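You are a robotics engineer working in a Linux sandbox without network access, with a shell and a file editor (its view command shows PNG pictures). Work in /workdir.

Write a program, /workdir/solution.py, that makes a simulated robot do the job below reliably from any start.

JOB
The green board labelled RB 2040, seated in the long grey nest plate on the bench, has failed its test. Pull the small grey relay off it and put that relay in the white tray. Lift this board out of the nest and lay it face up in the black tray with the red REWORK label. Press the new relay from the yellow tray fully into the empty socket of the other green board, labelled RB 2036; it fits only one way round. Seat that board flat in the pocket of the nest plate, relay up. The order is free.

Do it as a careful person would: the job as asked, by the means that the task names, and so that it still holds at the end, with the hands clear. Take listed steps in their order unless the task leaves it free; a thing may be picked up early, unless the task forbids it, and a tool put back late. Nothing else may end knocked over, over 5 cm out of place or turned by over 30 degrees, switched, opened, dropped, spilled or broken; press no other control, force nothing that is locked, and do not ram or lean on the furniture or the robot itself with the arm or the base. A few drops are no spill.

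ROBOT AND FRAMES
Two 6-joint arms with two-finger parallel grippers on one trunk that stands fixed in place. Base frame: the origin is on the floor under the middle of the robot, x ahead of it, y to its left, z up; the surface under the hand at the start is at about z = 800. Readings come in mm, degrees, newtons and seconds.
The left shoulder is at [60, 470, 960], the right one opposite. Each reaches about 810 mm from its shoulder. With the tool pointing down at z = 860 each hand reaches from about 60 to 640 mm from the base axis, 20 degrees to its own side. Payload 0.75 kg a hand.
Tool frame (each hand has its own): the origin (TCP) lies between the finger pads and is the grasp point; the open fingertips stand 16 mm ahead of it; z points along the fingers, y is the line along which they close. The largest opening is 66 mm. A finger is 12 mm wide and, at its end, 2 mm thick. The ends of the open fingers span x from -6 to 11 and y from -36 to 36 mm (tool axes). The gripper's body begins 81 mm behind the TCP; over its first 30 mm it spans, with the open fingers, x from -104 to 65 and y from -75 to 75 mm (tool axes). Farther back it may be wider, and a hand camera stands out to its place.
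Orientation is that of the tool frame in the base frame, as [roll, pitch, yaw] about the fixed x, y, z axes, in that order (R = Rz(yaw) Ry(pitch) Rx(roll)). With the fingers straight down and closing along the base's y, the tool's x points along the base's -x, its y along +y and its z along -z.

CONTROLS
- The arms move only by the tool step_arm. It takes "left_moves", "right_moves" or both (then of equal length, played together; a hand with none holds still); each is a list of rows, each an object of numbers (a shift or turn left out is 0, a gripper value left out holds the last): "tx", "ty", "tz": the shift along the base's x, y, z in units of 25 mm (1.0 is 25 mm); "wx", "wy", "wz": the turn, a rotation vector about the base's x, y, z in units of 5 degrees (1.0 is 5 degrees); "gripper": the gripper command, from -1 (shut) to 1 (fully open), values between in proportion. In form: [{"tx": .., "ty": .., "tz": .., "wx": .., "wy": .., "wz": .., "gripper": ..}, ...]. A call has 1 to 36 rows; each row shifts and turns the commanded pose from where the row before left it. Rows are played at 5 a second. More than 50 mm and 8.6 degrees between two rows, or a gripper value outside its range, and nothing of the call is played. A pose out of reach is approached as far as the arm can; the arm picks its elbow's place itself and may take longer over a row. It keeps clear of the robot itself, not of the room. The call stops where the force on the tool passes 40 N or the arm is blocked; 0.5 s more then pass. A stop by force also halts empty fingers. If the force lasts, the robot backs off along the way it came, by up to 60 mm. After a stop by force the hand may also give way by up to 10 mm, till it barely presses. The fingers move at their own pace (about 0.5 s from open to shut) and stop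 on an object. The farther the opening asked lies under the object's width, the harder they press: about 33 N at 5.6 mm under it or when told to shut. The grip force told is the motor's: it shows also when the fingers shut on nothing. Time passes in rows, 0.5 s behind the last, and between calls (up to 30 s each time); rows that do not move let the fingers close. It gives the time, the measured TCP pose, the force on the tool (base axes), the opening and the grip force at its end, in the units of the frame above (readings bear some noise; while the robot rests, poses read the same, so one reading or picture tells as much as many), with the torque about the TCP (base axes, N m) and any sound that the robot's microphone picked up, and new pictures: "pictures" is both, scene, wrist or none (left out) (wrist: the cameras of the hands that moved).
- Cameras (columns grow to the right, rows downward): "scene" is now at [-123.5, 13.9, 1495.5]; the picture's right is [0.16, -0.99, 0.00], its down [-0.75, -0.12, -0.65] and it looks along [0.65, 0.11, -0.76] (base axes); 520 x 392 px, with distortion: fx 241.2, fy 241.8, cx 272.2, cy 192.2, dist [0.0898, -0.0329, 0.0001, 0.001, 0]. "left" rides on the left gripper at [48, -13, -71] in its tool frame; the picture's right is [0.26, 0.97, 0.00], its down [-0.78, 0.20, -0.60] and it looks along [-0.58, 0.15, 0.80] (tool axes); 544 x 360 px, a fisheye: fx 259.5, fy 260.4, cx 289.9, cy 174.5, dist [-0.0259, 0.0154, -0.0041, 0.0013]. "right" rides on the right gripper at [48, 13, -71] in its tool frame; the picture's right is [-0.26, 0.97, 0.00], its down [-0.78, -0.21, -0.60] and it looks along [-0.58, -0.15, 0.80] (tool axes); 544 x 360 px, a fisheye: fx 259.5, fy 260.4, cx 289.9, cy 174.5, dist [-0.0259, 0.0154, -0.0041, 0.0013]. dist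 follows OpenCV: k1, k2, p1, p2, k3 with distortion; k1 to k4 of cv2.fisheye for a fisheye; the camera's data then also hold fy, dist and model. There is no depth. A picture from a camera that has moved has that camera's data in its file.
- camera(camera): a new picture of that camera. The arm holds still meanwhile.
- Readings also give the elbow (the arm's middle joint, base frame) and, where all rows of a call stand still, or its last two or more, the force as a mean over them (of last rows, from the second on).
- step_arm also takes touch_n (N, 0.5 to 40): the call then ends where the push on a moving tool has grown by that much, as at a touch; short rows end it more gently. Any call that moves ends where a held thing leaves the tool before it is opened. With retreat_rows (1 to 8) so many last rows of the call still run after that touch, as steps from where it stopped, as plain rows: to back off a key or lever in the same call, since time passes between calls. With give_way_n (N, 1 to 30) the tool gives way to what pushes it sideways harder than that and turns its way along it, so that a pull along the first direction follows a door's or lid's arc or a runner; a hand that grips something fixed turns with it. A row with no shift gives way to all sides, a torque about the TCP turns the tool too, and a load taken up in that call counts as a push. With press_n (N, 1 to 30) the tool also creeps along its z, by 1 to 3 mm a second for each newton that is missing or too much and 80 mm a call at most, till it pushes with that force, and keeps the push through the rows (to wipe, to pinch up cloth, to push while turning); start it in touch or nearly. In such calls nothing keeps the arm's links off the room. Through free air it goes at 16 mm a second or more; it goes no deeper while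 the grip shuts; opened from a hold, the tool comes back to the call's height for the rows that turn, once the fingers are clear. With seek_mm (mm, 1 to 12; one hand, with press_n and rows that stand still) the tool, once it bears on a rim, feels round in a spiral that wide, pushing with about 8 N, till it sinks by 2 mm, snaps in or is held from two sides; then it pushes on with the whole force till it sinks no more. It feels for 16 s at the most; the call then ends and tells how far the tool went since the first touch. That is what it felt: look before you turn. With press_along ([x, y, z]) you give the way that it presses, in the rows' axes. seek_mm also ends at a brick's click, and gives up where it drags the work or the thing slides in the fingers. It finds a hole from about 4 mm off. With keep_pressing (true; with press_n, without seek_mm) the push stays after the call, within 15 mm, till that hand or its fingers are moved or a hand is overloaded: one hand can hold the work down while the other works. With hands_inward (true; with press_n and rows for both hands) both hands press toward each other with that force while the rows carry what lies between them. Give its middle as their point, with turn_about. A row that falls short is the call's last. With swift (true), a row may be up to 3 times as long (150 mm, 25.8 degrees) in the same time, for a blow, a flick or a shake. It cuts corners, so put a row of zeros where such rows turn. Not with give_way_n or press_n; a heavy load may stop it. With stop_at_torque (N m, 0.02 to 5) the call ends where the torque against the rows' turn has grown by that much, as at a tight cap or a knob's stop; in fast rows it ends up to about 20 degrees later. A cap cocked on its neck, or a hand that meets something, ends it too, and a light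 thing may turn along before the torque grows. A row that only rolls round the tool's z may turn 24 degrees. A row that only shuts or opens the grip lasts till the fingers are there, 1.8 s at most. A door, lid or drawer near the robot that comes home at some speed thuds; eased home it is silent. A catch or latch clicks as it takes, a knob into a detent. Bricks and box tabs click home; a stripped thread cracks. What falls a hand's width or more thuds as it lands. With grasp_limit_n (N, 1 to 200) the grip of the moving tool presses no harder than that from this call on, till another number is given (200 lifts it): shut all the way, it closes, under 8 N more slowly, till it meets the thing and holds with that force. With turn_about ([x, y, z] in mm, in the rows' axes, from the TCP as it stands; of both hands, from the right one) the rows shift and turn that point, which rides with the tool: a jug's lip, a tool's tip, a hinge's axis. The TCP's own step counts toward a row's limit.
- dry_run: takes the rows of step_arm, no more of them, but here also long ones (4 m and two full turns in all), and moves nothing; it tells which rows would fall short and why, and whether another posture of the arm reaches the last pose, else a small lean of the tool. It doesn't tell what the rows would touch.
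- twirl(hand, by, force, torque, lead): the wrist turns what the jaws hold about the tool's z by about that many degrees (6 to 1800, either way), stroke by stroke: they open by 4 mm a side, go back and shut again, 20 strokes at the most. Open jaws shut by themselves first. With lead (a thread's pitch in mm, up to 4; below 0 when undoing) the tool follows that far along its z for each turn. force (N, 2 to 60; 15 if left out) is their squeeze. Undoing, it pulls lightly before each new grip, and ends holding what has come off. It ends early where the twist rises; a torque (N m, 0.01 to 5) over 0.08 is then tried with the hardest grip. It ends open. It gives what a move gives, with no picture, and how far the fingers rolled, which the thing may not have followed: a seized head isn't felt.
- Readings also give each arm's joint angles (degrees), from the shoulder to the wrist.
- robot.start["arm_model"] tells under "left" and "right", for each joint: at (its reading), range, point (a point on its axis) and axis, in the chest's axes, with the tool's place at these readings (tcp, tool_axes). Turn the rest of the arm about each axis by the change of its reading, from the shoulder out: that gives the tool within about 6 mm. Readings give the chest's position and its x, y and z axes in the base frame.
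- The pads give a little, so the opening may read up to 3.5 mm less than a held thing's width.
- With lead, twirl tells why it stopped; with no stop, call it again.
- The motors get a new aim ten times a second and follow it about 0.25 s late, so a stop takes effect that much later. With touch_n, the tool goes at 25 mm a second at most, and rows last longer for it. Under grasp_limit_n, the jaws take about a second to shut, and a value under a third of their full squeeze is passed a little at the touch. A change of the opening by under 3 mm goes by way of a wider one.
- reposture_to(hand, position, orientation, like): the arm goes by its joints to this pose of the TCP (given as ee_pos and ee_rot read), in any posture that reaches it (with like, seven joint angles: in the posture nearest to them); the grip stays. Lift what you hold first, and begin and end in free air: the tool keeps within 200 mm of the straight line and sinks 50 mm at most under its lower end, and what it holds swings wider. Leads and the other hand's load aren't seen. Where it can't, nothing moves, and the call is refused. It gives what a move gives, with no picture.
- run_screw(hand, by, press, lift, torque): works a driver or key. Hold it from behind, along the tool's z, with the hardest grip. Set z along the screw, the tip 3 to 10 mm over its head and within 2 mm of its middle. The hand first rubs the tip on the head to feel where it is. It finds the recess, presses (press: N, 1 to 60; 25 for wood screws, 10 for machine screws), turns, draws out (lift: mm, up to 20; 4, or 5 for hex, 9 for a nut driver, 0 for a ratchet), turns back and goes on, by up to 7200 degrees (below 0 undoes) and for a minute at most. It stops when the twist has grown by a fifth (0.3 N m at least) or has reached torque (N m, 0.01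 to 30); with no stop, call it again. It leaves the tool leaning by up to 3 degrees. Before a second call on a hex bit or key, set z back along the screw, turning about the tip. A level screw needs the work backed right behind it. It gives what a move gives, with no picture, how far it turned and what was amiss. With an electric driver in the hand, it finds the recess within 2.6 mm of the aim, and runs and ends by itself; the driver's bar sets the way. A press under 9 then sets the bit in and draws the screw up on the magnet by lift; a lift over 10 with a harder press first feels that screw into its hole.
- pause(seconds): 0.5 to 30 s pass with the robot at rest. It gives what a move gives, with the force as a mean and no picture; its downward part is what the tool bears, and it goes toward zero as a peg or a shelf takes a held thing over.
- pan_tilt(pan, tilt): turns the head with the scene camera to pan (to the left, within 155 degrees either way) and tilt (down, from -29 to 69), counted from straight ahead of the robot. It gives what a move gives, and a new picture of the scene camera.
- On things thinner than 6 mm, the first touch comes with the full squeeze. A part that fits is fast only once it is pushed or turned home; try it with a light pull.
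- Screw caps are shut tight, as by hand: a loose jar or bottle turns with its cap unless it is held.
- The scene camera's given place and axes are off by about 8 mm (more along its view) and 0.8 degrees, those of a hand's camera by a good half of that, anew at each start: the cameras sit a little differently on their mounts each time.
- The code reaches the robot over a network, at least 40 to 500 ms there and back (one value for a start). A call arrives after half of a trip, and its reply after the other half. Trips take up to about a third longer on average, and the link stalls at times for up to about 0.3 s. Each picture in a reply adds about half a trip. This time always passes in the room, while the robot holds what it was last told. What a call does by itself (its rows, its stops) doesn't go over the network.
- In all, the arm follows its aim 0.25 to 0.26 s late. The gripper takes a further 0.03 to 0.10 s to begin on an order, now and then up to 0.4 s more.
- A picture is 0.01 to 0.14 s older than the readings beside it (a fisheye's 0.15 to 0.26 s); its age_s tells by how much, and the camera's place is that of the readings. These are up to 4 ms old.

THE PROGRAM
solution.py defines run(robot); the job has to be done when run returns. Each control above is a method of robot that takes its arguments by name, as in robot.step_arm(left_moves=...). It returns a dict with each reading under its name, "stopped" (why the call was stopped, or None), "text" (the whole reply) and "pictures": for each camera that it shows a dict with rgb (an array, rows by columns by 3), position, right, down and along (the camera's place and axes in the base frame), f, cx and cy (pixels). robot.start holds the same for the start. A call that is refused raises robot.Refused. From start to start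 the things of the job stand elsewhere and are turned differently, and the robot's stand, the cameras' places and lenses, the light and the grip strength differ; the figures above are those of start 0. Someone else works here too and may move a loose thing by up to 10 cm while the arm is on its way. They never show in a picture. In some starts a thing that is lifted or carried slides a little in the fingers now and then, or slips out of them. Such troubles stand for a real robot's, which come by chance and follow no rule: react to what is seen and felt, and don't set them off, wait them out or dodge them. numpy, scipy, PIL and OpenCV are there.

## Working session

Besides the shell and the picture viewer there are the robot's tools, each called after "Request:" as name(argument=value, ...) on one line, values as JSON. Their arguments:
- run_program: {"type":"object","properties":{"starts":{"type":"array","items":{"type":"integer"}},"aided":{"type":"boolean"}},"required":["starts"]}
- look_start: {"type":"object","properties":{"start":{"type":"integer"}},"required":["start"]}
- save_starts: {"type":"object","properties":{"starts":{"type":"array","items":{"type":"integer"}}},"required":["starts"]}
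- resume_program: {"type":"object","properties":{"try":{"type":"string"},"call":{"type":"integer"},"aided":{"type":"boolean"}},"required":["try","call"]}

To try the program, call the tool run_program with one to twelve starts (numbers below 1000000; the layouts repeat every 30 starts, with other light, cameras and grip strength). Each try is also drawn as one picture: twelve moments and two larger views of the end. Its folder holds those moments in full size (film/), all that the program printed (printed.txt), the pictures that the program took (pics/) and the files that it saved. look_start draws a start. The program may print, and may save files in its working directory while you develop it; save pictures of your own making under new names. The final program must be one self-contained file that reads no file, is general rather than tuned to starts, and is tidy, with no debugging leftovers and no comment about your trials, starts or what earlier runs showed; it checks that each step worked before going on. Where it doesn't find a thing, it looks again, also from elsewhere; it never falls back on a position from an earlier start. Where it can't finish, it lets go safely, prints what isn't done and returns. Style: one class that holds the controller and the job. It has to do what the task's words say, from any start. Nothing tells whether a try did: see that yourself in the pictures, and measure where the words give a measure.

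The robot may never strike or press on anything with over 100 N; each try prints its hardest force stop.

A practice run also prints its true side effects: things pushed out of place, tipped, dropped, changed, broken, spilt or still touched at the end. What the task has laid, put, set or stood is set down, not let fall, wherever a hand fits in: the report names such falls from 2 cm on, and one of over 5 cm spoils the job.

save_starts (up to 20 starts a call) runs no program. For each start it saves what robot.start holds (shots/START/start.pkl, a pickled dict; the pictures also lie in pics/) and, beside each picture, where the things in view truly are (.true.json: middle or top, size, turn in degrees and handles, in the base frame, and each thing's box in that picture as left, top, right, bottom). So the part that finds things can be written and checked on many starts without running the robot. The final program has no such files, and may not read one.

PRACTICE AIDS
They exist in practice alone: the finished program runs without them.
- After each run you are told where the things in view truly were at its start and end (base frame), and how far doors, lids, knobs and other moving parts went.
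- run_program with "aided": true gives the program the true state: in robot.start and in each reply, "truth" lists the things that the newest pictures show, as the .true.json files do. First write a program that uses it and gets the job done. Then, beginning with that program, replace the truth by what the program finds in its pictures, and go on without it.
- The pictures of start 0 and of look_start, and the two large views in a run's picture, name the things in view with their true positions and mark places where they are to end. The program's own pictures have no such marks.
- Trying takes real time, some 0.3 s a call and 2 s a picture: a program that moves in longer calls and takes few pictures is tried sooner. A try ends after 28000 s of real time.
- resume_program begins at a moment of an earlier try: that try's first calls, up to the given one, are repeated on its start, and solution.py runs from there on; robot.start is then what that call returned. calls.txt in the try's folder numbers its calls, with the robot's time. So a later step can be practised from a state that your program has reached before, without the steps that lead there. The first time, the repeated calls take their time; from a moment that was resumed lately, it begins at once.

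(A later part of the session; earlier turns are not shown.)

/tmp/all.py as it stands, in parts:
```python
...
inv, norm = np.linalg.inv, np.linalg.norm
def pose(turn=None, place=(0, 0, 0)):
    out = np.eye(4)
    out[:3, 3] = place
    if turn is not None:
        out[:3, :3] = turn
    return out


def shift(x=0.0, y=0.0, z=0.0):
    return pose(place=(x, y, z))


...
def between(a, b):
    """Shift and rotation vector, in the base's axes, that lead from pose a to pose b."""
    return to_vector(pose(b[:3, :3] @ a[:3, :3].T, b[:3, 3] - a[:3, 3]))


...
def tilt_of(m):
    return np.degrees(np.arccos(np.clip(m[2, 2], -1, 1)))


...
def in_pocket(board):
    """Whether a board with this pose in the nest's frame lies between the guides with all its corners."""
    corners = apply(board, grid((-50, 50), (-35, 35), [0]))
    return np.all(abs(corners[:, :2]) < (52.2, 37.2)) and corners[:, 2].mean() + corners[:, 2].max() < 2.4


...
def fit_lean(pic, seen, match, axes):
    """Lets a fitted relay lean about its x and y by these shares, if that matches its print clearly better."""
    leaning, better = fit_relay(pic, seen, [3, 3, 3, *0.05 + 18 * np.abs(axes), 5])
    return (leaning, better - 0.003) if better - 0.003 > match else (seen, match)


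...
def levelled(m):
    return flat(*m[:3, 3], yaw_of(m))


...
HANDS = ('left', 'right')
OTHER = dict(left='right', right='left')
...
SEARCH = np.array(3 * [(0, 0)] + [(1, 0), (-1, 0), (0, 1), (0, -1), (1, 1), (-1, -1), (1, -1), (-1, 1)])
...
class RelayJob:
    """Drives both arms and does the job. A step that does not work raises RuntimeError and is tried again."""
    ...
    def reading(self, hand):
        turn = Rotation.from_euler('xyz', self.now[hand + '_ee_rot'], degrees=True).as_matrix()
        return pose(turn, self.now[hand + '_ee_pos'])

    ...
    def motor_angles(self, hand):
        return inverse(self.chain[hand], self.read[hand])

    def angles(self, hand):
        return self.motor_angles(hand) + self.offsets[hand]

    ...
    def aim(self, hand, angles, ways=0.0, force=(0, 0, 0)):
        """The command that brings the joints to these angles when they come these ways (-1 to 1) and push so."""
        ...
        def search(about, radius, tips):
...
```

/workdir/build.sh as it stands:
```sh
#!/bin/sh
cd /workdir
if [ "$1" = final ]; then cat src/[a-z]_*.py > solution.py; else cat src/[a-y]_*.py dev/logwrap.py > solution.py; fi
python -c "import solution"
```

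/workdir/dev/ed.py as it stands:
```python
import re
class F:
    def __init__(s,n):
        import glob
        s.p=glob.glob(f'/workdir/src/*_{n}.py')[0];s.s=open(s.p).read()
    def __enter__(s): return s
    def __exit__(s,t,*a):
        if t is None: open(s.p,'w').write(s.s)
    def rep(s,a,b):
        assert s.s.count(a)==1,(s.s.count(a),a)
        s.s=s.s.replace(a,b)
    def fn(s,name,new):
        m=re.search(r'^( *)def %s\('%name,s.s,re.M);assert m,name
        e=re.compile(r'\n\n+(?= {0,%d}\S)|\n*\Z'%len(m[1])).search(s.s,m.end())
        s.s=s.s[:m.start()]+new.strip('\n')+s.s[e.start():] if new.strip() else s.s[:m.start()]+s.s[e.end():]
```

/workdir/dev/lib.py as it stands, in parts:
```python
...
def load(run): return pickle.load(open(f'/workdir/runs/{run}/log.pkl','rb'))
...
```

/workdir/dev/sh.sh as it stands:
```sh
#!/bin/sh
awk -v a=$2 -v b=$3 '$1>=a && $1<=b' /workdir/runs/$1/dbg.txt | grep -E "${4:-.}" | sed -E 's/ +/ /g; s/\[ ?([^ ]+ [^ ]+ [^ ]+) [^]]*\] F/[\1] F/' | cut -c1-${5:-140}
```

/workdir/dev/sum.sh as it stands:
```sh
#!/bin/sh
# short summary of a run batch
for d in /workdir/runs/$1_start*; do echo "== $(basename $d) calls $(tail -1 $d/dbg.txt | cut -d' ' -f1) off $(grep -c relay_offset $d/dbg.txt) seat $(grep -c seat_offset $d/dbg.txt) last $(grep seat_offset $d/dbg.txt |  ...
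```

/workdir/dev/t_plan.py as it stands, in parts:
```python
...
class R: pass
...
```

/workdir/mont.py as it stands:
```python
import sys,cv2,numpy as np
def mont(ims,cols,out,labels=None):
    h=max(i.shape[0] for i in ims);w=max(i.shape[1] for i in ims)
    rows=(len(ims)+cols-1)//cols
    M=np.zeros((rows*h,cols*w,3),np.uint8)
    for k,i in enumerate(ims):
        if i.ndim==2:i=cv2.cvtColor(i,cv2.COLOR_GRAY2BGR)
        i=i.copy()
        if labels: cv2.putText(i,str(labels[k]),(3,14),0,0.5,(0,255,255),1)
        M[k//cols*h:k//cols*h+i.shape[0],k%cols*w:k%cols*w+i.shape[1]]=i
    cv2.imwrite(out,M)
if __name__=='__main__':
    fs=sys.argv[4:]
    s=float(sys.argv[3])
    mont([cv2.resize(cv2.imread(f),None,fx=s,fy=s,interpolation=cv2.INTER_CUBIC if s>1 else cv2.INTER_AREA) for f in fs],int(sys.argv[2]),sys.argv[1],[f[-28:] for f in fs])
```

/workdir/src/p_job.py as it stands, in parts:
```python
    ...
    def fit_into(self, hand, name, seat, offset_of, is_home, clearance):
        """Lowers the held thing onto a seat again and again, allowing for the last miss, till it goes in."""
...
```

```bash
cd /workdir && dev/sh.sh 031_start45 38 58 . 170 | sed 's/the force on the tool passed its limit.*//'; echo; dev/sh.sh 031_start45 108 131 . 170 | sed 's/the force on the tool passed its limit.*//'; cd dev; python - <<'E'
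from lib import *
L=load('031_start45')
for k in list(range(44,58))+list(range(111,122)):
    o=L[k]
    if 'right_joint angles' in o: print(k,o['right_joint angles'],o['right_wrist_force'],o['right_wrist_torque'],len(o['kw'].get('right_moves',[])))
E
```

```text
38 see right the old relay -> True (479.6,-40.4,813.5 y150.9 t7.0)
38 locate the old relay -> 
38 locate the old relay -> 
38 plan_carry the old relay .. -> right H(0.0,0.0,-5.4 y0 p16 r0) (309.2,-125.3,816.0 y150.0 t0.0) True 
39 travel right H(480.0,-39.8,853.2 y149 p17 r-7) 28.00 -> [-1.9 0.7 -1.] F [-11 -14 -3]
40 see right the old relay -> True (479.1,-39.3,811.6 y151.6 t0.0)
41 move right H(479.1,-39.3,819.2 y152 p16 r-0) 10 -> [0.9 -0.6 0.4] F [6 7 2]
42 see right the old relay -> True (478.9,-39.7,812.7 y151.8 t0.0)
43 move right H(478.9,-39.7,807.3 y152 p16 r-0) 3 -> [-0.2 -2.3 -3.1] F [-12 -18 -2]
44 move right H(479.0,-38.1,822.5 y152 p16 r-0) 4 -> [0.3 -0.1 1.2] F [1 0 0]
45 move right H(479.0,-38.1,809.5 y152 p16 r-0) 3 -> [-0.6 -1.7 -2.] F [-17 -22 -2]
46 pick right the old relay H(0.0,0.0,-5.4 y0 p16 r0) -> 11.70
46 TROUBLE move the right hand cannot reach [472. -36. 868.]
47 see_load right -> (479.3,-39.6,812.7 y151.7 t0.3) H(1.2,0.2,-5.4 y0 p16 r0) 11.70
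48 TRUE relay 479 -39 819 152 0
48 move right H(478.2,-38.9,819.6 y152 p16 r0) 8 -> [0.3 -1. -1.5] F [ 9 12 -3]
49 move right H(478.2,-38.9,805.6 y152 p16 r0) 3 -> [-0.7 -1.1 2.] F [-18 -21 -2]
49 set_aside right -> 
52 move right H(477.1,-39.9,827.4 y152 p16 r0) 5 -> [-0.4 -0.6 0.2] F [-6 -8 -4]
53 move right H(476.7,-40.5,857.6 y152 p16 r0) 15 -> [-0.7 -0.4 1.] F [ 4 6 -1]
53 let_go right -> 
54 STOP stopped in row 4 (right hand): 
54 TROUBLE travel the right arm was stopped: stopped in row 4 (right hand): 
55 look_over -> False 
56 STOP stopped in row 4 (right hand): 
56 TROUBLE travel the right arm was stopped: stopped in row 4 (right hand): 
57 STOP stopped in row 5 (right hand): 
57 TROUBLE travel the right arm was stopped: stopped in row 5 (right hand): 
58 look_over -> False 

108 look_over -> False 
109 travel right H(455.6,-59.7,865.0 y40 p-14 r-0) 66.00 -> [9.9 -12.2 1.9] F [4 5 0]
110 see right the old relay -> True (478.3,-40.2,813.1 y150.3 t8.5)
110 locate the old relay -> 
110 locate the old relay -> 
110 plan_carry the old relay .. -> right H(0.0,0.0,-5.4 y180 p-16 r0) (309.2,-125.3,816.0 y150.0 t0.0) True 
111 travel right H(478.8,-39.6,852.8 y-32 p-17 r9) 28.00 -> [1.9 -0.8 -2.1] F [5 7 2]
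112 see right the old relay -> True (478.0,-40.8,812.7 y151.4 t0.0)
113 move right H(478.0,-40.8,820.4 y-29 p-16 r0) 10 -> [2.7 6.3 4.8] F [14 19 3]
114 see right the old relay -> True (478.2,-41.0,812.6 y151.6 t0.0)
115 STOP stopped in row 8 (right hand): 
115 move right H(478.2,-41.0,807.2 y-28 p-16 r-0) 3 -> [6.1 7.7 17.] F [-5 -7 -2]
116 STOP stopped in row 3 (right hand): 
116 move right H(475.2,-44.0,817.2 y-28 p-16 r-0) 4 -> [12.6 15.4 12.9] F [-24 -28 -2]
117 TRUE relay 474 -45 809 151 90
117 move right H(475.2,-44.0,804.2 y-28 p-16 r-0) 3 -> [2.9 3.2 6.5] F [-16 -20 -2]
118 TRUE OB 505 -141 818 105 2
118 TRUE relay 475 -43 809 152 90
118 move right H(475.3,-44.1,814.8 y-28 p-16 r-0) 4 -> [3.7 5.5 7.7] F [-17 -21 -2]
119 move right H(475.3,-44.1,801.8 y-28 p-16 r-0) 3 -> [4.3 5.1 7.2] F [ 8 12 1]
120 TRUE relay 478 -37 809 152 91
120 pick right the old relay H(0.0,0.0,-5.4 y180 p-16 r0) -> 10.90
121 TRUE relay 481 -32 861 154 95
121 move right H(479.6,-39.1,855.3 y-28 p-16 r5) 8 -> [2.9 5.8 5.5] F [16 21 0]
122 TRUE relay 301 -128 850 152 94
122 move right H(310.5,-123.4,855.3 y-30 p-16 r4) 20 -> [-8.6 -6.4 -6.2] F [ 1 3 -6]
123 look_over -> False 
124 see_load right -> (300.3,-131.9,853.3 y151.5 t2.8) H(-0.3,-2.3,-3.7 y-180 p-16 r4) 10.90
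125 TRUE relay 304 -129 821 152 93
125 move right H(310.5,-123.4,822.3 y-30 p-16 r4) 8 -> [-4.9 -7.8 -2.2] F [-2 -5 1]
126 TRUE white 321 -118 -91 0
126 TRUE relay 305 -124 810 152 93
126 move right H(310.5,-123.4,808.3 y-30 p-16 r4) 3 -> [-4.4 -2.7 0.9] F [-2 -6 10]
127 TRUE relay 304 -125 811 153 95
128 TRUE relay 304 -124 810 153 90
129 TRUE white 319 -118 -91 0
129 move right H(304.9,-126.4,829.5 y-28 p-16 r8) 5 -> [-6.1 -4.5 -11.] F [ 6 12 -4]
130 TRUE relay 301 -124 810 153 90
130 move right H(298.8,-130.9,848.4 y-28 p-15 r8) 15 -> [-6.5 -5.9 -12.2] F [ 3 7 -4]
130 let_go right -> 
131 see right the old relay -> False (304.7,-128.1,812.9 y151.2 t0.0)
44 [51.6, 59.7, 0.0, 36.0, -15.4, 81.6, -97.3] [0.6, 0.1, -0.5] [0.0, -0.08, -0.01] 11
45 [51.6, 60.3, 0.0, 38.0, -15.5, 79.4, -96.8] [-16.6, -22.2, -1.6] [0.4, -0.21, 0.11] 12
46 [51.6, 60.3, 0.0, 38.1, -15.5, 79.1, -96.8] [19.0, 25.1, 3.4] [-0.44, 0.26, -0.08] 3
48 [51.6, 59.8, 0.0, 36.9, -15.4, 80.9, -97.2] [9.2, 11.5, -2.8] [0.09, 0.05, 0.01] 7
49 [51.7, 60.0, 0.0, 38.6, -15.6, 79.0, -96.6] [-17.7, -21.3, -2.5] [0.31, -0.34, 0.08] 11
50 [51.7, 60.0, 0.0, 38.6, -15.5, 79.1, -96.6] [15.3, 18.7, 1.5] [-0.21, 0.24, -0.06] 5
51 [51.7, 60.0, 0.0, 38.6, -15.6, 79.1, -96.6] [8.6, 9.8, 1.3] [-0.24, 0.27, -0.1] 3
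52 [51.7, 58.6, 0.0, 37.5, -15.5, 81.5, -97.4] [-5.7, -7.5, -3.9] [0.3, -0.29, 0.08] 11
53 [51.7, 56.9, 0.0, 35.0, -15.4, 85.3, -98.8] [4.1, 5.6, -1.2] [-0.17, 0.2, -0.07] 8
54 [51.7, 56.6, 0.0, 36.1, -15.3, 85.3, -98.0] [-4.0, -5.2, 0.5] [-0.28, 0.28, -0.17] 36
56 [52.3, 54.8, 0.0, 36.6, -15.5, 84.4, -98.8] [-20.6, -27.3, -3.9] [0.42, -0.18, 0.15] 15
57 [52.2, 53.6, 0.0, 36.8, -15.8, 84.7, -97.5] [-17.0, -21.1, -5.5] [-0.06, 0.19, -0.08] 36
111 [50.0, 50.1, 0.0, 49.4, -13.8, 71.2, 83.9] [5.4, 7.2, 2.0] [-0.25, 0.21, -0.11] 20
113 [50.8, 61.7, 0.0, 31.4, -14.4, 83.7, 79.9] [13.9, 19.1, 2.6] [-0.31, 0.31, -0.08] 10
115 [50.6, 61.2, 0.0, 32.5, -14.5, 81.8, 80.3] [-4.9, -7.2, -1.6] [0.1, -0.13, 0.03] 14
116 [50.6, 58.4, 0.0, 37.2, -14.7, 77.0, 80.8] [-23.9, -28.4, -1.8] [0.32, -0.32, 0.09] 12
117 [50.8, 54.2, 0.0, 49.2, -15.7, 69.7, 83.6] [-16.2, -20.5, -1.9] [0.37, -0.21, 0.12] 21
118 [50.7, 53.9, 0.0, 47.6, -15.2, 71.3, 83.0] [-17.3, -21.4, -2.2] [0.44, -0.21, 0.07] 13
119 [50.7, 54.7, 0.0, 48.5, -15.6, 69.5, 83.8] [8.3, 11.5, 1.0] [-0.36, 0.26, -0.13] 15
120 [50.7, 54.7, 0.0, 48.6, -15.7, 69.4, 83.8] [13.0, 15.7, 1.8] [-0.32, 0.36, -0.09] 3
121 [50.6, 48.7, 0.0, 50.4, -14.8, 68.9, 82.0] [16.4, 20.8, 0.3] [-0.3, 0.37, -0.08] 13
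```

```bash
cd /workdir/dev; cat > t_fr.py <<'E'
from lib import *
for d in sorted(glob.glob('../runs/029_*')+glob.glob('../runs/031_*')+glob.glob('../runs/027_*')+glob.glob('../runs/024_*')):
    run=os.path.basename(d);L=load(run);out=[]
    for h in HANDS:
        A=np.array([[o[h+'_joint angles'][3],norm(o[h+'_wrist_force'][:2]),norm(o[h+'_wrist_force'])] for o in L if h+'_moves' in o.get('kw',{})])
        s=A[:,1]*np.sin(np.radians(A[:,0]/2))
        out.append('%s k%.1f el%.0f F%.0f'%(h[0],np.percentile(s,95),A[:,0].min(),A[:,2].max()))
    print(run[9:],*out,end=' | ')
print()
L=load('031_start45')
for k in (20,39,53,54,57,59,109,111,113,117,121,122,125,133,136,139,210,250,260,300):
    st=pickle.loads(L[k+1]['state']);print(k,st['drift']['right'][:,0],st['drift']['right'][:,1])
E
python t_fr.py
```

```text
60 l k10.6 el61 F21 r k11.6 el49 F27 | 61 l k11.6 el45 F29 r k7.3 el87 F10 | 62 l k11.3 el61 F27 r k11.6 el65 F18 | 63 l k11.5 el57 F26 r k12.1 el86 F22 | 64 l k11.1 el66 F23 r k10.2 el66 F20 | 65 l k9.1 el46 F33 r k7.5 el58 F14 | 66 l k11.4 el58 F25 r k10.5 el74 F16 | 67 l k11.8 el63 F23 r k9.4 el42 F24 | 28 l k12.1 el45 F35 r k11.3 el41 F29 | 57 l k13.3 el55 F30 r k11.3 el57 F20 | 58 l k12.0 el57 F31 r k10.7 el46 F24 | 88 l k11.1 el57 F24 r k10.8 el45 F26 | 102 l k12.7 el59 F23 r k10.8 el72 F15 | 118 l k12.5 el57 F25 r k11.1 el46 F27 | 50 l k11.4 el48 F27 r k13.2 el58 F28 | 51 l k11.4 el55 F25 r k7.8 el84 F16 | 52 l k9.9 el44 F27 r k11.9 el85 F19 | 53 l k10.3 el59 F23 r k11.5 el85 F21 | 54 l k9.8 el60 F22 r k12.0 el72 F22 | 55 l k12.1 el48 F30 r k6.6 el73 F13 | 56 l k9.7 el60 F22 r k9.4 el88 F22 | 59 l k9.8 el44 F25 r k2.8 el127 F3 | 87 l k11.6 el60 F28 r k10.8 el56 F25 | 98 l k9.4 el60 F23 r k8.6 el51 F22 | 31 l k9.6 el46 F26 r k7.7 el94 F22 | 34 l k10.0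 el66 F22 r k7.5 el67 F18 | 40 l k11.9 el61 F24 r k9.7 el70 F20 | 43 l k11.9 el59 F29 r k11.2 el65 F21 | 45 l k12.2 el59 F30 r k11.5 el31 F37 | 46 l k11.9 el59 F25 r k10.1 el45 F24 | 48 l k11.8 el63 F23 r k12.3 el51 F29 | 49 l k10.9 el50 F32 r k9.8 el53 F20 | 59 l k9.9 el44 F30 r k8.2 el82 F13 | 83 l k11.9 el59 F25 r k9.5 el88 F21 | 85 l k10.4 el50 F27 r k10.6 el77 F19 | 89 l k9.0 el50 F23 r k8.0 el81 F12 | 
20 [-0.02 -0.16 -0.4   0.24  0.52 -0.31] [-0.07 -0.04  0.01 -0.12 -0.08 -0.07]
39 [ 0.1  -0.24 -0.34 -0.41  0.2   0.12] [-0.12 -0.03  0.05 -0.06 -0.2   0.01]
53 [ 0.12 -0.01 -0.9  -0.33  0.46  0.07] [-0.11 -0.14  0.08 -0.05 -0.19  0.02]
54 [ 0.12 -0.01 -0.9  -0.33  0.46  0.07] [-0.11 -0.14  0.08 -0.05 -0.19  0.02]
57 [ 0.12 -0.01 -0.9  -0.33  0.46  0.07] [-0.11 -0.14  0.08 -0.05 -0.19  0.02]
59 [ 0.35  0.3   0.47 -1.    0.02  0.76] [-0.06 -0.17  0.55 -0.09 -0.02 -0.02]
109 [-1.15 -0.75  4.    2.1  -4.02 -2.13] [ 0.29  0.11  0.39 -0.07  0.16  0.2 ]
111 [-0.29 -2.21  5.72  0.69 -5.74 -0.75] [0.35 0.01 0.3  0.41 0.07 0.72]
113 [-0.2  -3.69  7.21  0.   -7.23  0.45] [ 0.36 -0.07  0.23  0.49 -0.01  0.14]
117 [-0.2  -3.69  7.21  0.   -7.23  0.45] [ 0.36 -0.07  0.23  0.49 -0.01  0.14]
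121 [-0.18 -2.59  5.9  -0.1  -5.92  0.36] [ 0.35 -0.76  0.3   0.43  0.06  0.15]
122 [-0.24 -0.93  4.54  0.04 -4.55  0.16] [ 0.34 -0.9  -0.25  0.41 -0.47  0.11]
125 [-0.06  0.23  3.46  0.23 -3.46  0.01] [ 0.23 -0.35  0.42  0.39  0.2   0.1 ]
133 [ 0.    0.61  1.44  0.11 -1.19 -0.24] [ 0.22 -0.28  0.76  0.34  0.55  0.12]
136 [-0.17  0.27  1.72  0.58 -1.62 -0.64] [ 0.23 -0.3   0.74  0.36  0.53  0.06]
139 [ 0.18 -0.77  1.99  0.16 -2.42 -0.19] [ 0.21 -0.15  0.78  0.43  0.64  0.15]
210 [ 0.12 -0.21  0.72 -0.83 -0.65  0.6 ] [-0.    0.31  0.99 -0.33  1.57  0.  ]
250 [-0.25 -0.73  1.46  0.55 -1.02 -0.42] [-0.04  0.22 -0.1  -0.34  1.27  0.08]
260 [ 0.16 -1.71  3.31 -0.47 -2.68  0.01] [-0.03  0.04 -0.19 -0.07  1.09  0.09]
300 [ 0.02 -1.63  3.35  0.23 -3.11 -0.12] [-0.    0.09 -0.17 -0.06  0.87  0.1 ]
```

```bash
cd /workdir/dev; cat > t_off.py <<'E'
from lib import *
from t_plan import R
L=load('031_start45');r=R();r.start=L[0];h='right'
for k in (17,19,21,23,39,41,44,53,54,56,57,59,109,111,113,115,116,117,118,121,122,125,132,134,136,138,208,210,212,247,251,257):
    if 'right_moves' not in L[k]['kw']: continue
    j=RelayJob(r);j.__dict__.update(pickle.loads(L[k+1]['state']));j.now=L[k];j.read[h]=j.reading(h)
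    j.drift[h]=np.zeros((6,2))
    print(k,'S' if L[k]['stopped'] else ' ','%3.0f'%j.angles(h)[2],np.round(between(j.aim(h,j.angles(h)),j.command[h]),1),np.round(between(j.read[h],j.command[h]),1),np.round(np.array(L[k]['right_joint angles'])[[0,1,3,4,5,6]]-j.motor_angles(h),1))
print(L[115]['text'][:600])
E
python t_off.py
```

```text
17    74 [ 0.2 -0.5  1.4 -0.3  0.3 -0.1] [ 4.   3.  14.5  0.8 -0.9 -0.1] [ -0.  -11.2  11.2   0.2   0.1  -0.1]
19    74 [-0.8 -0.6 -0.9 -0.2  0.5 -0.3] [ 3.2  3.  12.1  0.9 -0.7 -0.3] [  0.  -11.2  11.2   0.1   0.   -0.1]
21    75 [-0.5  0.1  0.1 -0.2  0.3 -0.1] [ 3.5  3.8 13.1  0.9 -0.9 -0.1] [  0.  -11.2  11.2  -0.    0.    0. ]
23    73 [ 0.2  0.7  7.5  0.3 -0.1  0.3] [ 3.8  3.9 20.7  1.4 -1.3  0.3] [ -0.  -11.2  11.2   0.1   0.1  -0.1]
39    39 [ 1.4  0.4  2.7 -0.  -0.5  0. ] [ 3.9  3.6 17.9  1.3 -1.6  0. ] [ -0.  -11.1  11.   -0.1   0.1  -0.1]
41    25 [-0.1  1.2  2.1  0.1 -0.4  0.2] [ 2.7  4.7 17.   1.4 -1.5  0.2] [ -0.1 -11.1  11.    0.    0.2  -0.1]
44    24 [ 0.4  1.3  4.   0.2 -0.7  0.2] [ 3.1  4.7 19.   1.6 -1.7  0.2] [  0.  -11.3  11.4  -0.1  -0.    0. ]
53    24 [ 1.5  1.7  7.5  0.4 -0.6 -0.2] [ 3.7  4.5 22.3  1.7 -1.7 -0.2] [ -0.  -11.   10.9  -0.    0.2  -0.1]
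54 S  25 [ -2.2  -2.8 -14.6  -1.3   1.   -0. ] [0. 0. 0. 0. 0. 0.] [  0.  -11.2  11.3  -0.   -0.   -0.1]
56 S  25 [ -2.   -2.5 -15.   -1.3   1.   -0. ] [0. 0. 0. 0. 0. 0.] [  0.  -11.1  11.2  -0.1   0.1   0. ]
57 S  25 [ -1.8  -2.3 -15.   -1.3   1.   -0. ] [0. 0. 0. 0. 0. 0.] [  0.  -11.2  11.2  -0.1  -0.1  -0.1]
59    54 [-2.4 -3.8 -7.8 -1.2 -0.5 -0.1] [-1.1 -0.2  6.4  0.4 -1.1 -0.1] [  0.  -11.2  11.2  -0.1  -0.   -0.1]
109    56 [ -2.6  -3.7 -15.    1.5   0.7   0.7] [ 0.3 -0.8 -0.7  2.7 -0.5  0.7] [  0.  -11.1  11.    0.    0.2   0. ]
111    38 [ -2.4  -4.4 -15.    1.2  -1.2   0.4] [ 0.2 -1.3  0.4  2.5 -2.3  0.4] [  0.  -11.1  11.1   0.    0.1  -0.1]
113    20 [ -2.7  -4.7 -14.5   1.4  -1.1   0.5] [-0.  -1.4  0.7  2.7 -2.2  0.5] [  0.  -11.3  11.4  -0.   -0.1   0. ]
115 S  21 [ -2.7  -3.3 -15.4  -1.3   1.1   0. ] [0. 0. 0. 0. 0. 0.] [ -0.  -11.1  10.9   0.    0.2  -0. ]
116 S  26 [ -2.7  -3.3 -15.9  -1.3   1.1   0. ] [0. 0. 0. 0. 0. 0.] [ -0.1 -11.1  11.    0.1   0.1  -0.1]
117    38 [-1.6 -1.6 -7.8 -0.5  0.6 -0.1] [ 1.6  2.3  7.3  0.9 -0.5 -0.2] [  0.1 -11.2  11.2   0.    0.1  -0.1]
118    36 [-1.9 -2.8 -9.3 -0.8  0.5 -0.1] [ 1.1  0.8  5.9  0.6 -0.6 -0.1] [ -0.  -11.1  11.1   0.1   0.1  -0. ]
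121    39 [-1.4 -3.5 -1.5 -0.3  0.2 -0.2] [ 1.1 -0.4 14.3  1.1 -0.9 -0.2] [  0.  -11.2  11.    0.1   0.1  -0.1]
122    97 [-0.4 -3.  -1.5 -0.   0.1 -0.2] [ 1.6  0.8  6.4  1.1 -0.5 -0.2] [  0.  -11.2  11.2   0.   -0.   -0. ]
125    98 [ -2.7  -2.3 -10.9  -0.8   0.8   0. ] [-0.5  1.8 -3.2  0.3  0.2  0. ] [  0.  -11.3  11.3  -0.   -0.1  -0. ]
132    90 [ -2.7  -3.9 -11.   -0.9   0.7   0.2] [-0.6 -0.7 -3.1  0.2  0.   0.2] [ -0.  -11.2  11.3  -0.   -0.   -0. ]
134    82 [ -2.6  -3.5 -10.3   0.    0.7   0.1] [-0.5 -0.2 -1.6  1.1  0.   0.1] [  0.1 -11.2  11.2  -0.   -0.1  -0. ]
136    81 [ -2.6  -5.3 -10.9  -0.4  -0.7   0.5] [-0.4 -2.3 -2.2  0.7 -1.5  0.5] [ -0.  -11.2  11.2  -0.   -0.   -0.1]
208    55 [-2.5 -1.7 -1.5 -0.6 -0.3 -0.2] [ 0.7  0.8 12.1  0.4 -1.5 -0.2] [  0.  -11.2  11.2  -0.   -0.   -0.1]
210    56 [ 0.5 -1.6 -3.9 -0.6 -0.5 -0.2] [ 4.2  1.5  9.3  0.4 -1.7 -0.2] [  0.  -11.2  11.2   0.   -0.   -0.1]
212    55 [-2.4 -4.6 -4.9 -1.   0.  -0.1] [ 1.6 -1.4  8.7 -0.  -1.2 -0.1] [ -0.  -11.2  11.2   0.1   0.1  -0.1]
247    49 [-1.8 -3.3 -4.1  0.2  1.   0.2] [0.5 1.1 8.6 1.6 0.2 0.2] [  0.  -11.2  11.2   0.1  -0.   -0.1]
251    46 [-1.  -0.9  1.3  1.   0.5  0.1] [ 0.7  2.4 14.1  2.4 -0.2  0.1] [ -0.  -11.3  11.2   0.   -0.1  -0.1]
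257    46 [-3.2 -2.6 -3.6 -0.1 -1.   0.2] [ 0.2 -0.1  9.1  0.8 -2.3  0.3] [  0.  -11.2  11.2  -0.    0.    0. ]
t: 329.6
left_ee_pos: [261.9, 461.9, 1015.5]
left_ee_rot: [177.3, 2.2, -179.9]
left_wrist_force: [0.8, -0.8, -1.1]
left_wrist_torque: [0.02, 0.01, 0.0]
left_finger_gap: 65.6
left_gripper_force: 0.1
left_joint angles: [5.2, -30.9, 0.0, 127.3, -2.9, 81.8, 5.7]
left_elbow: [-42.3, 479.2, 1248.9]
right_ee_pos: [483.3, -32.4, 839.7]
right_ee_rot: [178.2, 15.0, 151.6]
right_wrist_force: [-4.9, -7.2, -1.6]
right_wrist_torque: [0.1, -0.13, 0.03]
right_finger_gap: 27.6
right_gripper_force: 0.1
right_joint angles: [50.6, 61.2, 0.0, 32.5, -14.5, 81.8, 80.3]
right_elbow: [241.5, -244.3, 1050.9]
right join
```

```bash
cd /workdir/dev; grep -l STOP ../runs/0[23]*/dbg.txt | tr '\n' ' '; cat > t_off.py <<'E'
from lib import *
from t_plan import R
for run in sys.argv[1:]:
  L=load(run);r=R();r.start=L[0]
  for k0 in [k for k,o in enumerate(L) if o.get('stopped')]:
    h='left' if 'left_moves' in L[k0]['kw'] else 'right'
    print(run,k0,h,L[k0]['stopped'][:260])
    ks=[k for k in range(k0,len(L)-1) if h+'_moves' in L[k]['kw']][:6]
    for k in ks:
      j=RelayJob(r);j.__dict__.update(pickle.loads(L[k+1]['state']));j.now=L[k];j.read[h]=j.reading(h)
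      j.drift[h]=np.zeros((6,2))
      print('  ',k,'%3.0f'%j.angles(h)[2],np.round(between(j.aim(h,j.angles(h)),j.command[h]),1))
E
python t_off.py 031_start34 031_start40 029_start98 026_start25; sed -n '/^def fit_lean/,/^$/p' ../src/c_relay.py
```

```text
../runs/020_start18/dbg.txt ../runs/022_start38/dbg.txt ../runs/026_start25/dbg.txt ../runs/027_start28/dbg.txt ../runs/029_start55/dbg.txt ../runs/029_start98/dbg.txt ../runs/031_start34/dbg.txt ../runs/031_start40/dbg.txt ../runs/031_start45/dbg.txt 031_start34 135 left stopped in row 11 (left hand): the held thing left the tool; the commanded pose is now the measured one
   135 126 [-3.5  0.1 -3.7  0.   0.9  0. ]
   136 116 [-0.7  0.4  1.9  0.1 -0.   0.1]
   138 124 [-0.6 -0.5  1.3  0.3  0.6 -0.2]
   140 129 [-1.7  0.3  0.3  0.1  0.2  0.1]
   142 125 [ 1.8 -0.6  1.6  0.  -0.5 -0.1]
   144  60 [ 0.8 -1.4  5.  -0.1 -0.7 -0.1]
031_start40 24 left stopped in row 12 (left hand): the held thing left the tool; the commanded pose is now the measured one
   24  64 [ -3.2   3.  -12.9   1.1   1.2  -0. ]
   25 113 [ -3.6  -1.  -13.2   0.4  -0.7   0.1]
   27  58 [ -2.3   0.1 -10.6   0.1  -0.8   0. ]
   29  61 [ -1.3  -0.6 -10.3  -0.8  -0.6   0. ]
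   31  57 [-2.5 -0.6 -6.6 -0.7  0.6 -0.1]
   33  61 [-1.2  0.5  0.3 -0.6 -1.6  0.8]
029_start98 26 right stopped in row 1 (right hand): the held thing left the tool; the commanded pose is now the measured one
   26  67 [ -3.3  -3.8 -14.6  -1.3   1.1   0. ]
   28  55 [ -3.   -2.  -12.1  -1.2   0.6   0.5]
   30  57 [ -2.8  -2.  -11.8  -0.9  -0.9   0.1]
   32  51 [-3.8 -1.9 -8.9  1.1 -1.7  0.6]
   34  45 [-3.2 -2.8 -9.8  1.1 -1.4  0.4]
   36  50 [ -2.5  -3.6 -15.5   0.8  -1.1   0.3]
026_start25 139 left stopped in row 11 (left hand): the held thing left the tool; the commanded pose is now the measured one
   139  73 [-1.7  1.7 -5.3  0.7  0.7  0. ]
   140 115 [-4.5  1.9 -5.  -0.5  1.1 -0. ]
   142 105 [-0.4  1.3 -2.5 -0.5  0.7 -0.3]
   144  99 [-3.8  1.7 -1.8 -1.1  0.2  0. ]
   146 105 [-2.5  2.3 -3.5 -0.7 -0.8 -0.1]
   148  58 [ -1.2   3.2 -12.    0.9   1.3  -0.2]
def fit_lean(pic, seen, match, axes):
    """Lets a fitted relay lean about its x and y by these shares, if that matches its print clearly better."""
    leaning, better = fit_relay(pic, seen, [3, 3, 3, *0.05 + 18 * np.abs(axes), 5])
    return (leaning, better - 0.003) if better - 0.003 > match else (seen, match)
```

```bash
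cd /workdir/dev && python - <<'E'
from ed import F
with F('ctrl') as f:
    f.rep('''            stopped = self.now['stopped']
            row = re.search(r'row (\\d+)', stopped or '')
            self.command[hand] = poses[:first + (int(row[1]) if row else 36) + 1][-1]
            if stopped:
                halted = OTHER[hand] if f'({OTHER[hand]} hand)' in stopped else hand
                self.command[halted] = self.read[halted]
                return stopped
            if any('out of reach' in key for key in self.now):
                self.command[hand] = self.aim(hand, self.angles(hand))
                return 'out of reach'
''','''            row = re.search(r'row (\\d+)', self.now['stopped'] or '')
            self.command[hand] = poses[:first + (int(row[1]) if row else 36) + 1][-1]
            stopped = self.now['stopped'] or next((key for key in self.now if 'out of reach' in key), None)
            if stopped:
                halted = OTHER[hand] if f'({OTHER[hand]} hand)' in stopped else hand
                self.command[halted] = self.aim(halted, self.angles(halted))
                return stopped
''')
with F('look') as f:
    f.rep('''                self.place[name] = pic['pose'] @ fit_lean(pic, *fit, (1, 1))[0]
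''','''                relay = pic['pose'] @ fit_lean(pic, *fit, (1, 1))[0]
                self.place[name] = levelled(relay) if tilt_of(relay) < 11 else relay
''')
E
cd .. && ./build.sh && dev/sum.sh 031 150 4; grep -h "see .* relay -> True" runs/0{24,27,29,31}_*/dbg.txt | sed -E 's/.* t([0-9]+)\..*/\1/' | sort -n | uniq -c | tr '\n' ';'
```

```text
== 031_start31 calls 160 off 4 seat 7 last  (1.0,0.3,-0.0 y0.3 t0.1) 
== 031_start34 calls 175 off 4 seat 6 last  (1.2,-0.5,-0.2 y0.0 t0.3) 
135 STOP stopped in row 11 (left hand): the held thing left the tool; the commanded pose is now the measured one ['take_over', 'carry', 'move', 'follo
135 TROUBLE move board RB 2036 slipped out of the left hand
== 031_start40 calls 206 off 4 seat 6 last  (-0.5,-1.2,-0.1 y0.1 t0.4) 
24 STOP stopped in row 12 (left hand): the held thing left the tool; the commanded pose is now the measured one ['take_over', 'carry', 'move', 'follow
24 TROUBLE move board RB 2040 slipped out of the left hand
== 031_start43 calls 161 off 4 seat 6 last  (-1.1,0.0,-0.3 y-0.2 t0.3) 
== 031_start45 calls 382 off 4 seat 20 last  (1.0,-0.5,0.1 y0.2 t1.0) 
25 TROUBLE remove_old_relay the old relay has come off its board
46 TROUBLE move the right hand cannot reach [472. -36. 868.]
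54 STOP stopped in row 4 (right hand): the force on the tool passed its limit at 40 N (the readings are from after the stop); the commanded pose is no
54 TROUBLE travel the right arm was stopped: stopped in row 4 (right hand): the force on the tool passed its limit at 40 N (the readings are from afte
== 031_start46 calls 166 off 4 seat 7 last  (0.5,-1.2,-0.1 y0.1 t0.2) 
== 031_start48 calls 167 off 4 seat 6 last  (1.0,0.9,0.4 y0.4 t0.5) 
== 031_start49 calls 195 off 4 seat 7 last  (-0.4,1.2,-0.2 y0.1 t0.1) 
== 031_start59 calls 180 off 5 seat 6 last  (-0.3,-0.8,0.1 y-0.1 t0.4) 
== 031_start83 calls 181 off 4 seat 7 last  (0.7,0.2,-0.0 y0.5 t0.4) 
== 031_start85 calls 158 off 4 seat 6 last  (-1.1,-0.9,0.2 y-0.1 t0.2) 
== 031_start89 calls 159 off 4 seat 6 last  (-1.0,-1.0,0.1 y-0.1 t0.1) 
    116 0;
```

```bash
cd /workdir && dev/sh.sh 031_start45 250 300 "seat_offset|TRUE NB" 150 | head -50; grep -n "def in_pocket" -A8 src/*.py
```

```text
251 TRUE NB 301 37 860 -75 1
252 TRUE NB 498 -157 855 88 3
253 TRUE NB 500 -158 855 90 2
256 seat_offset right -> (1.3,1.1,40.8 y-0.5 t1.8) 
257 TRUE NB 501 -157 832 90 1
258 seat_offset right -> (2.2,0.3,17.5 y-0.2 t0.8) 
259 TRUE NB 500 -159 826 90 1
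260 TRUE NB 502 -156 818 90 1
261 seat_offset right -> (2.3,-0.3,3.4 y0.1 t1.2) 
262 TRUE NB 499 -162 827 90 1
263 TRUE NB 501 -159 816 90 0
264 seat_offset right -> (-0.8,0.6,1.6 y-0.1 t0.3) 
265 TRUE NB 499 -159 826 90 1
266 TRUE NB 500 -158 819 90 1
267 seat_offset right -> (1.2,1.2,4.5 y0.1 t1.0) 
268 TRUE NB 500 -161 826 90 1
269 TRUE NB 503 -157 819 90 0
270 seat_offset right -> (1.4,-1.5,4.5 y-0.2 t1.1) 
271 TRUE NB 499 -162 827 90 1
272 TRUE NB 501 -160 816 90 0
273 seat_offset right -> (-1.1,0.3,1.1 y0.1 t0.6) 
274 TRUE NB 499 -161 826 90 1
275 TRUE NB 500 -159 816 90 0
276 seat_offset right -> (-0.8,1.6,1.3 y0.3 t0.5) 
277 TRUE NB 500 -162 826 90 1
278 TRUE NB 504 -159 818 90 1
279 seat_offset right -> (-0.2,-2.9,3.9 y0.0 t1.7) 
280 TRUE NB 497 -158 826 90 1
281 TRUE NB 500 -156 817 90 2
282 seat_offset right -> (2.7,1.1,2.8 y0.2 t1.8) 
283 TRUE NB 500 -163 825 90 1
284 TRUE NB 502 -161 819 90 1
285 seat_offset right -> (-2.0,-1.0,4.1 y-0.1 t1.1) 
286 TRUE NB 499 -160 826 90 1
287 TRUE NB 503 -157 819 90 0
288 seat_offset right -> (1.6,-1.4,4.7 y0.2 t0.7) 
289 TRUE NB 498 -162 825 90 1
290 TRUE NB 499 -160 816 90 0
291 seat_offset right -> (-1.5,2.1,1.6 y0.1 t0.4) 
292 TRUE NB 498 -160 856 90 1
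293 TRUE NB 301 -2 860 -180 1
296 TRUE NB 301 1 819 -180 1
297 TRUE NB 300 -1 806 -179 0
src/c_nest.py:61:def in_pocket(board):
src/c_nest.py-62-    """Whether a board with this pose in the nest's frame lies between the guides with all its corners."""
src/c_nest.py-63-    corners = apply(board, grid((-50, 50), (-35, 35), [0]))
src/c_nest.py-64-    return np.all(abs(corners[:, :2]) < (52.2, 37.2)) and corners[:, 2].mean() + corners[:, 2].max() < 2.4
src/c_nest.py-65-
src/c_nest.py-66-
```

```bash
cd /workdir/dev; cat > t_seat.py <<'E'
import re,glob,os,numpy as np
rows=[]
for d in sorted(glob.glob('../runs/02[2-9]_*')+glob.glob('../runs/03*')):
    if not os.path.exists(d+'/dbg.txt'): continue
    nb=None;seen=None;held=False
    for l in open(d+'/dbg.txt'):
        if 'TRUE NB' in l: nb=[float(x) for x in l.split()[3:]]
        if re.search(r'pick \w+ NB',l): held=True
        if 'let_go' in l or 'slipped' in l: held=False
        m=re.search(r'see \w+ nest .*-> (\w+)',l)
        if m: seen=m[1]=='True'
        m=re.search(r'seat_offset.*\((.*),(.*),(.*) y(.*) t(.*)\)',l)
        if m and nb:
            x,y,z,yaw,t=map(float,m.groups())
            if z<8: rows.append((held,seen,int(nb[2]),int(nb[4]),round(2*z+t*1.0,1)))
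from collections import defaultdict
D=defaultdict(list)
for r in rows: D[r[:4]].append(r[4])
for k in sorted(D): v=sorted(D[k]);print('held,seen,z,tilt',k,len(v),v if len(v)<14 else (v[:3],np.median(v),v[-10:]))
E
python t_seat.py; sed -n 1,60p ../src/c_nest.py
```

```text
held,seen,z,tilt (False, True, 816, 0) 115 ([-1.0, -0.9, -0.9], np.float64(0.2), [0.8, 0.9, 1.0, 1.0, 1.0, 1.1, 1.1, 1.2, 1.3, 1.3])
held,seen,z,tilt (False, True, 816, 1) 16 ([-0.7, -0.5, -0.4], np.float64(0.3), [0.2, 0.3, 0.3, 0.3, 0.3, 0.3, 0.6, 1.1, 1.2, 1.2])
held,seen,z,tilt (False, True, 817, 0) 3 [0.0, 0.4, 0.4]
held,seen,z,tilt (False, True, 817, 1) 3 [-0.3, 0.2, 0.6]
held,seen,z,tilt (True, False, 816, 0) 9 [-0.4, 0.3, 0.3, 0.8, 1.1, 2.8, 3.1, 3.5, 3.6]
held,seen,z,tilt (True, False, 816, 1) 1 [0.5]
held,seen,z,tilt (True, False, 817, 2) 3 [3.8, 3.9, 7.4]
held,seen,z,tilt (True, False, 818, 1) 3 [5.3, 8.0, 9.5]
held,seen,z,tilt (True, False, 818, 2) 2 [5.4, 5.5]
held,seen,z,tilt (True, False, 819, 0) 3 [5.8, 10.1, 10.1]
held,seen,z,tilt (True, False, 819, 1) 3 [5.8, 9.3, 10.0]
held,seen,z,tilt (True, False, 825, 4) 9 [15.7, 15.9, 16.0, 16.3, 16.4, 16.5, 16.5, 16.6, 16.7]
held,seen,z,tilt (True, True, 816, 0) 36 ([-0.5, -0.2, 0.0], np.float64(0.45), [0.7, 0.7, 0.8, 0.8, 0.8, 0.8, 0.8, 1.0, 1.0, 1.2])
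held,seen,z,tilt (True, True, 816, 1) 5 [0.7, 1.1, 1.2, 1.6, 2.3]
held,seen,z,tilt (True, True, 817, 0) 1 [1.3]
held,seen,z,tilt (True, True, 817, 1) 1 [1.8]
held,seen,z,tilt (True, True, 817, 2) 10 [3.4, 3.4, 4.2, 4.7, 4.8, 5.2, 5.2, 5.3, 5.4, 5.6]
held,seen,z,tilt (True, True, 817, 3) 2 [6.1, 6.1]
held,seen,z,tilt (True, True, 818, 0) 2 [4.3, 5.8]
held,seen,z,tilt (True, True, 818, 1) 3 [5.7, 6.1, 6.7]
held,seen,z,tilt (True, True, 818, 2) 5 [5.5, 6.0, 6.2, 6.2, 6.3]
held,seen,z,tilt (True, True, 818, 3) 2 [5.7, 6.0]
held,seen,z,tilt (True, True, 819, 0) 1 [8.1]
held,seen,z,tilt (True, True, 819, 1) 4 [6.9, 7.0, 7.7, 7.8]
held,seen,z,tilt (True, True, 819, 4) 1 [9.2]
held,seen,z,tilt (True, True, 821, 1) 1 [11.0]
# ---------------------------------------------------------------- the nest's pocket
# Nest frame: that of a board seated in the middle of the pocket.

PROBES = grid(8 * np.arange(-4, 5), (-18, -6, 12, 20), [-7.5])
GUIDE_TOP = 1.2                       # height and outline of the guide at a corner
GUIDE = np.array([(57.35, 24.5), (57.35, 42.3), (39.7, 42.3), (39.7, 36.6), (51.6, 36.6), (51.6, 24.5)])


def probe_dots(pic):
    """Pixels of the small dark spots."""
    light = np.log(pic['rgb'][..., 2].astype(np.float32) + 40)
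    r = blur(light, 3.6) - blur(light, 1.8)
    return round_peaks(r, (r > 0.06) & (pic['open'] > 0))


def guide_edges():
    """The outlines of the tops of the four corner guides."""
    rows = []
    for a, b in zip(GUIDE, np.roll(GUIDE, -1, 0)):
        x, y = (b - a) / norm(b - a)
        rows += segment((*a, GUIDE_TOP), (x, y, 0), np.arange(1.25, norm(b - a) - 1, 1.25), (y, -x, 0))
    return np.concatenate([np.array(rows) * mirror for mirror in grid((1, -1), (1, -1), [1])])


def beside_board(pic):
    """The part of a picture that neither the fingers nor a board that was found in it hide."""
    mask = pic['open'].copy()
    if 'board' in pic:
        outline = project(pic, apply(pic['board'], frame_points(BOARD_HALF + 0.3, (0, -BOARD_THICK))))
        terminals = project(pic, apply(pic['board'], grid((-48, -38), (-18, 18), (0, 10))))
        for points in (outline, terminals):
            cv2.fillConvexPoly(mask, cv2.convexHull(np.round(points).astype(np.int32)), 0)
    return cv2.erode(mask, np.ones((3, 3)))


def fit_guides(pic, guess, radius, rise):
    """The pocket's pose in the camera's frame, from the white guides at its corners; None if they do not show."""
    edges, shown, grey = guide_edges(), beside_board(pic), grey_of(pic)
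    _, normal = edge_pixels(pic, guess, edges)
    across, up = np.arange(-radius, radius + 0.1, 0.75), np.linspace(-rise, rise, 2 * int(rise / 1.5) + 1)
    trials = np.array([flat(*trial) for trial in grid(across, across, up, (-1, 0, 1))])
    at = project(pic, ball_places(guess @ trials, edges[:, 0]))
    contrast = np.tanh((sample(grey, at - 2.5 * normal) - sample(grey, at + 2.5 * normal)) / 25)
    seen = guess @ trials[(contrast * sample(shown, at + 2 * normal) * sample(shown, at - 2 * normal)).sum(1).argmax()]
    for reach in (3, 1.5):
        at, normal = edge_pixels(pic, seen, edges)
        step, slope = find_steps(grey, at, -normal, reach)
        used = (slope > 4) & (sample(shown, step) > 0.99)

        def misses(v):
            return ((project(pic, apply(seen @ from_vector(v), edges[used, 0])) - step[used]) * normal[used]).sum(1)

        def prior(v):
            return to_vector(inv(guess) @ seen @ from_vector(v)) / [radius, radius, rise / 4, 0.1, 0.1, 1]

        seen = seen @ from_vector(solve(misses, 6, reach / 3, prior))
    agreeing = abs(edges[used][abs(misses(np.zeros(6))) < 1, 2, :2]).sum(0)
    return seen if agreeing.min() >= 5 and agreeing.sum() > max(20, 0.6 * sample(shown, at).sum()) else None
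```

```bash
cd /workdir/dev && python - <<'E'
from ed import F
with F('job') as f:
    f.rep('''        self.fit_into(hand, 'nest', pose(), self.seat_offset, in_pocket, 1.5)
''','''        leeway = (shift(z=-0.15 * trial) for trial in range(len(SEARCH)))      # a held board may hide the guides
        self.fit_into(hand, 'nest', pose(), self.seat_offset, lambda offset: in_pocket(next(leeway) @ offset), 1.5)
''')
E
cd .. && ./build.sh && awk 'length>120' src/*.py; cp -r src old/src_032
```

```text
(no output)
```

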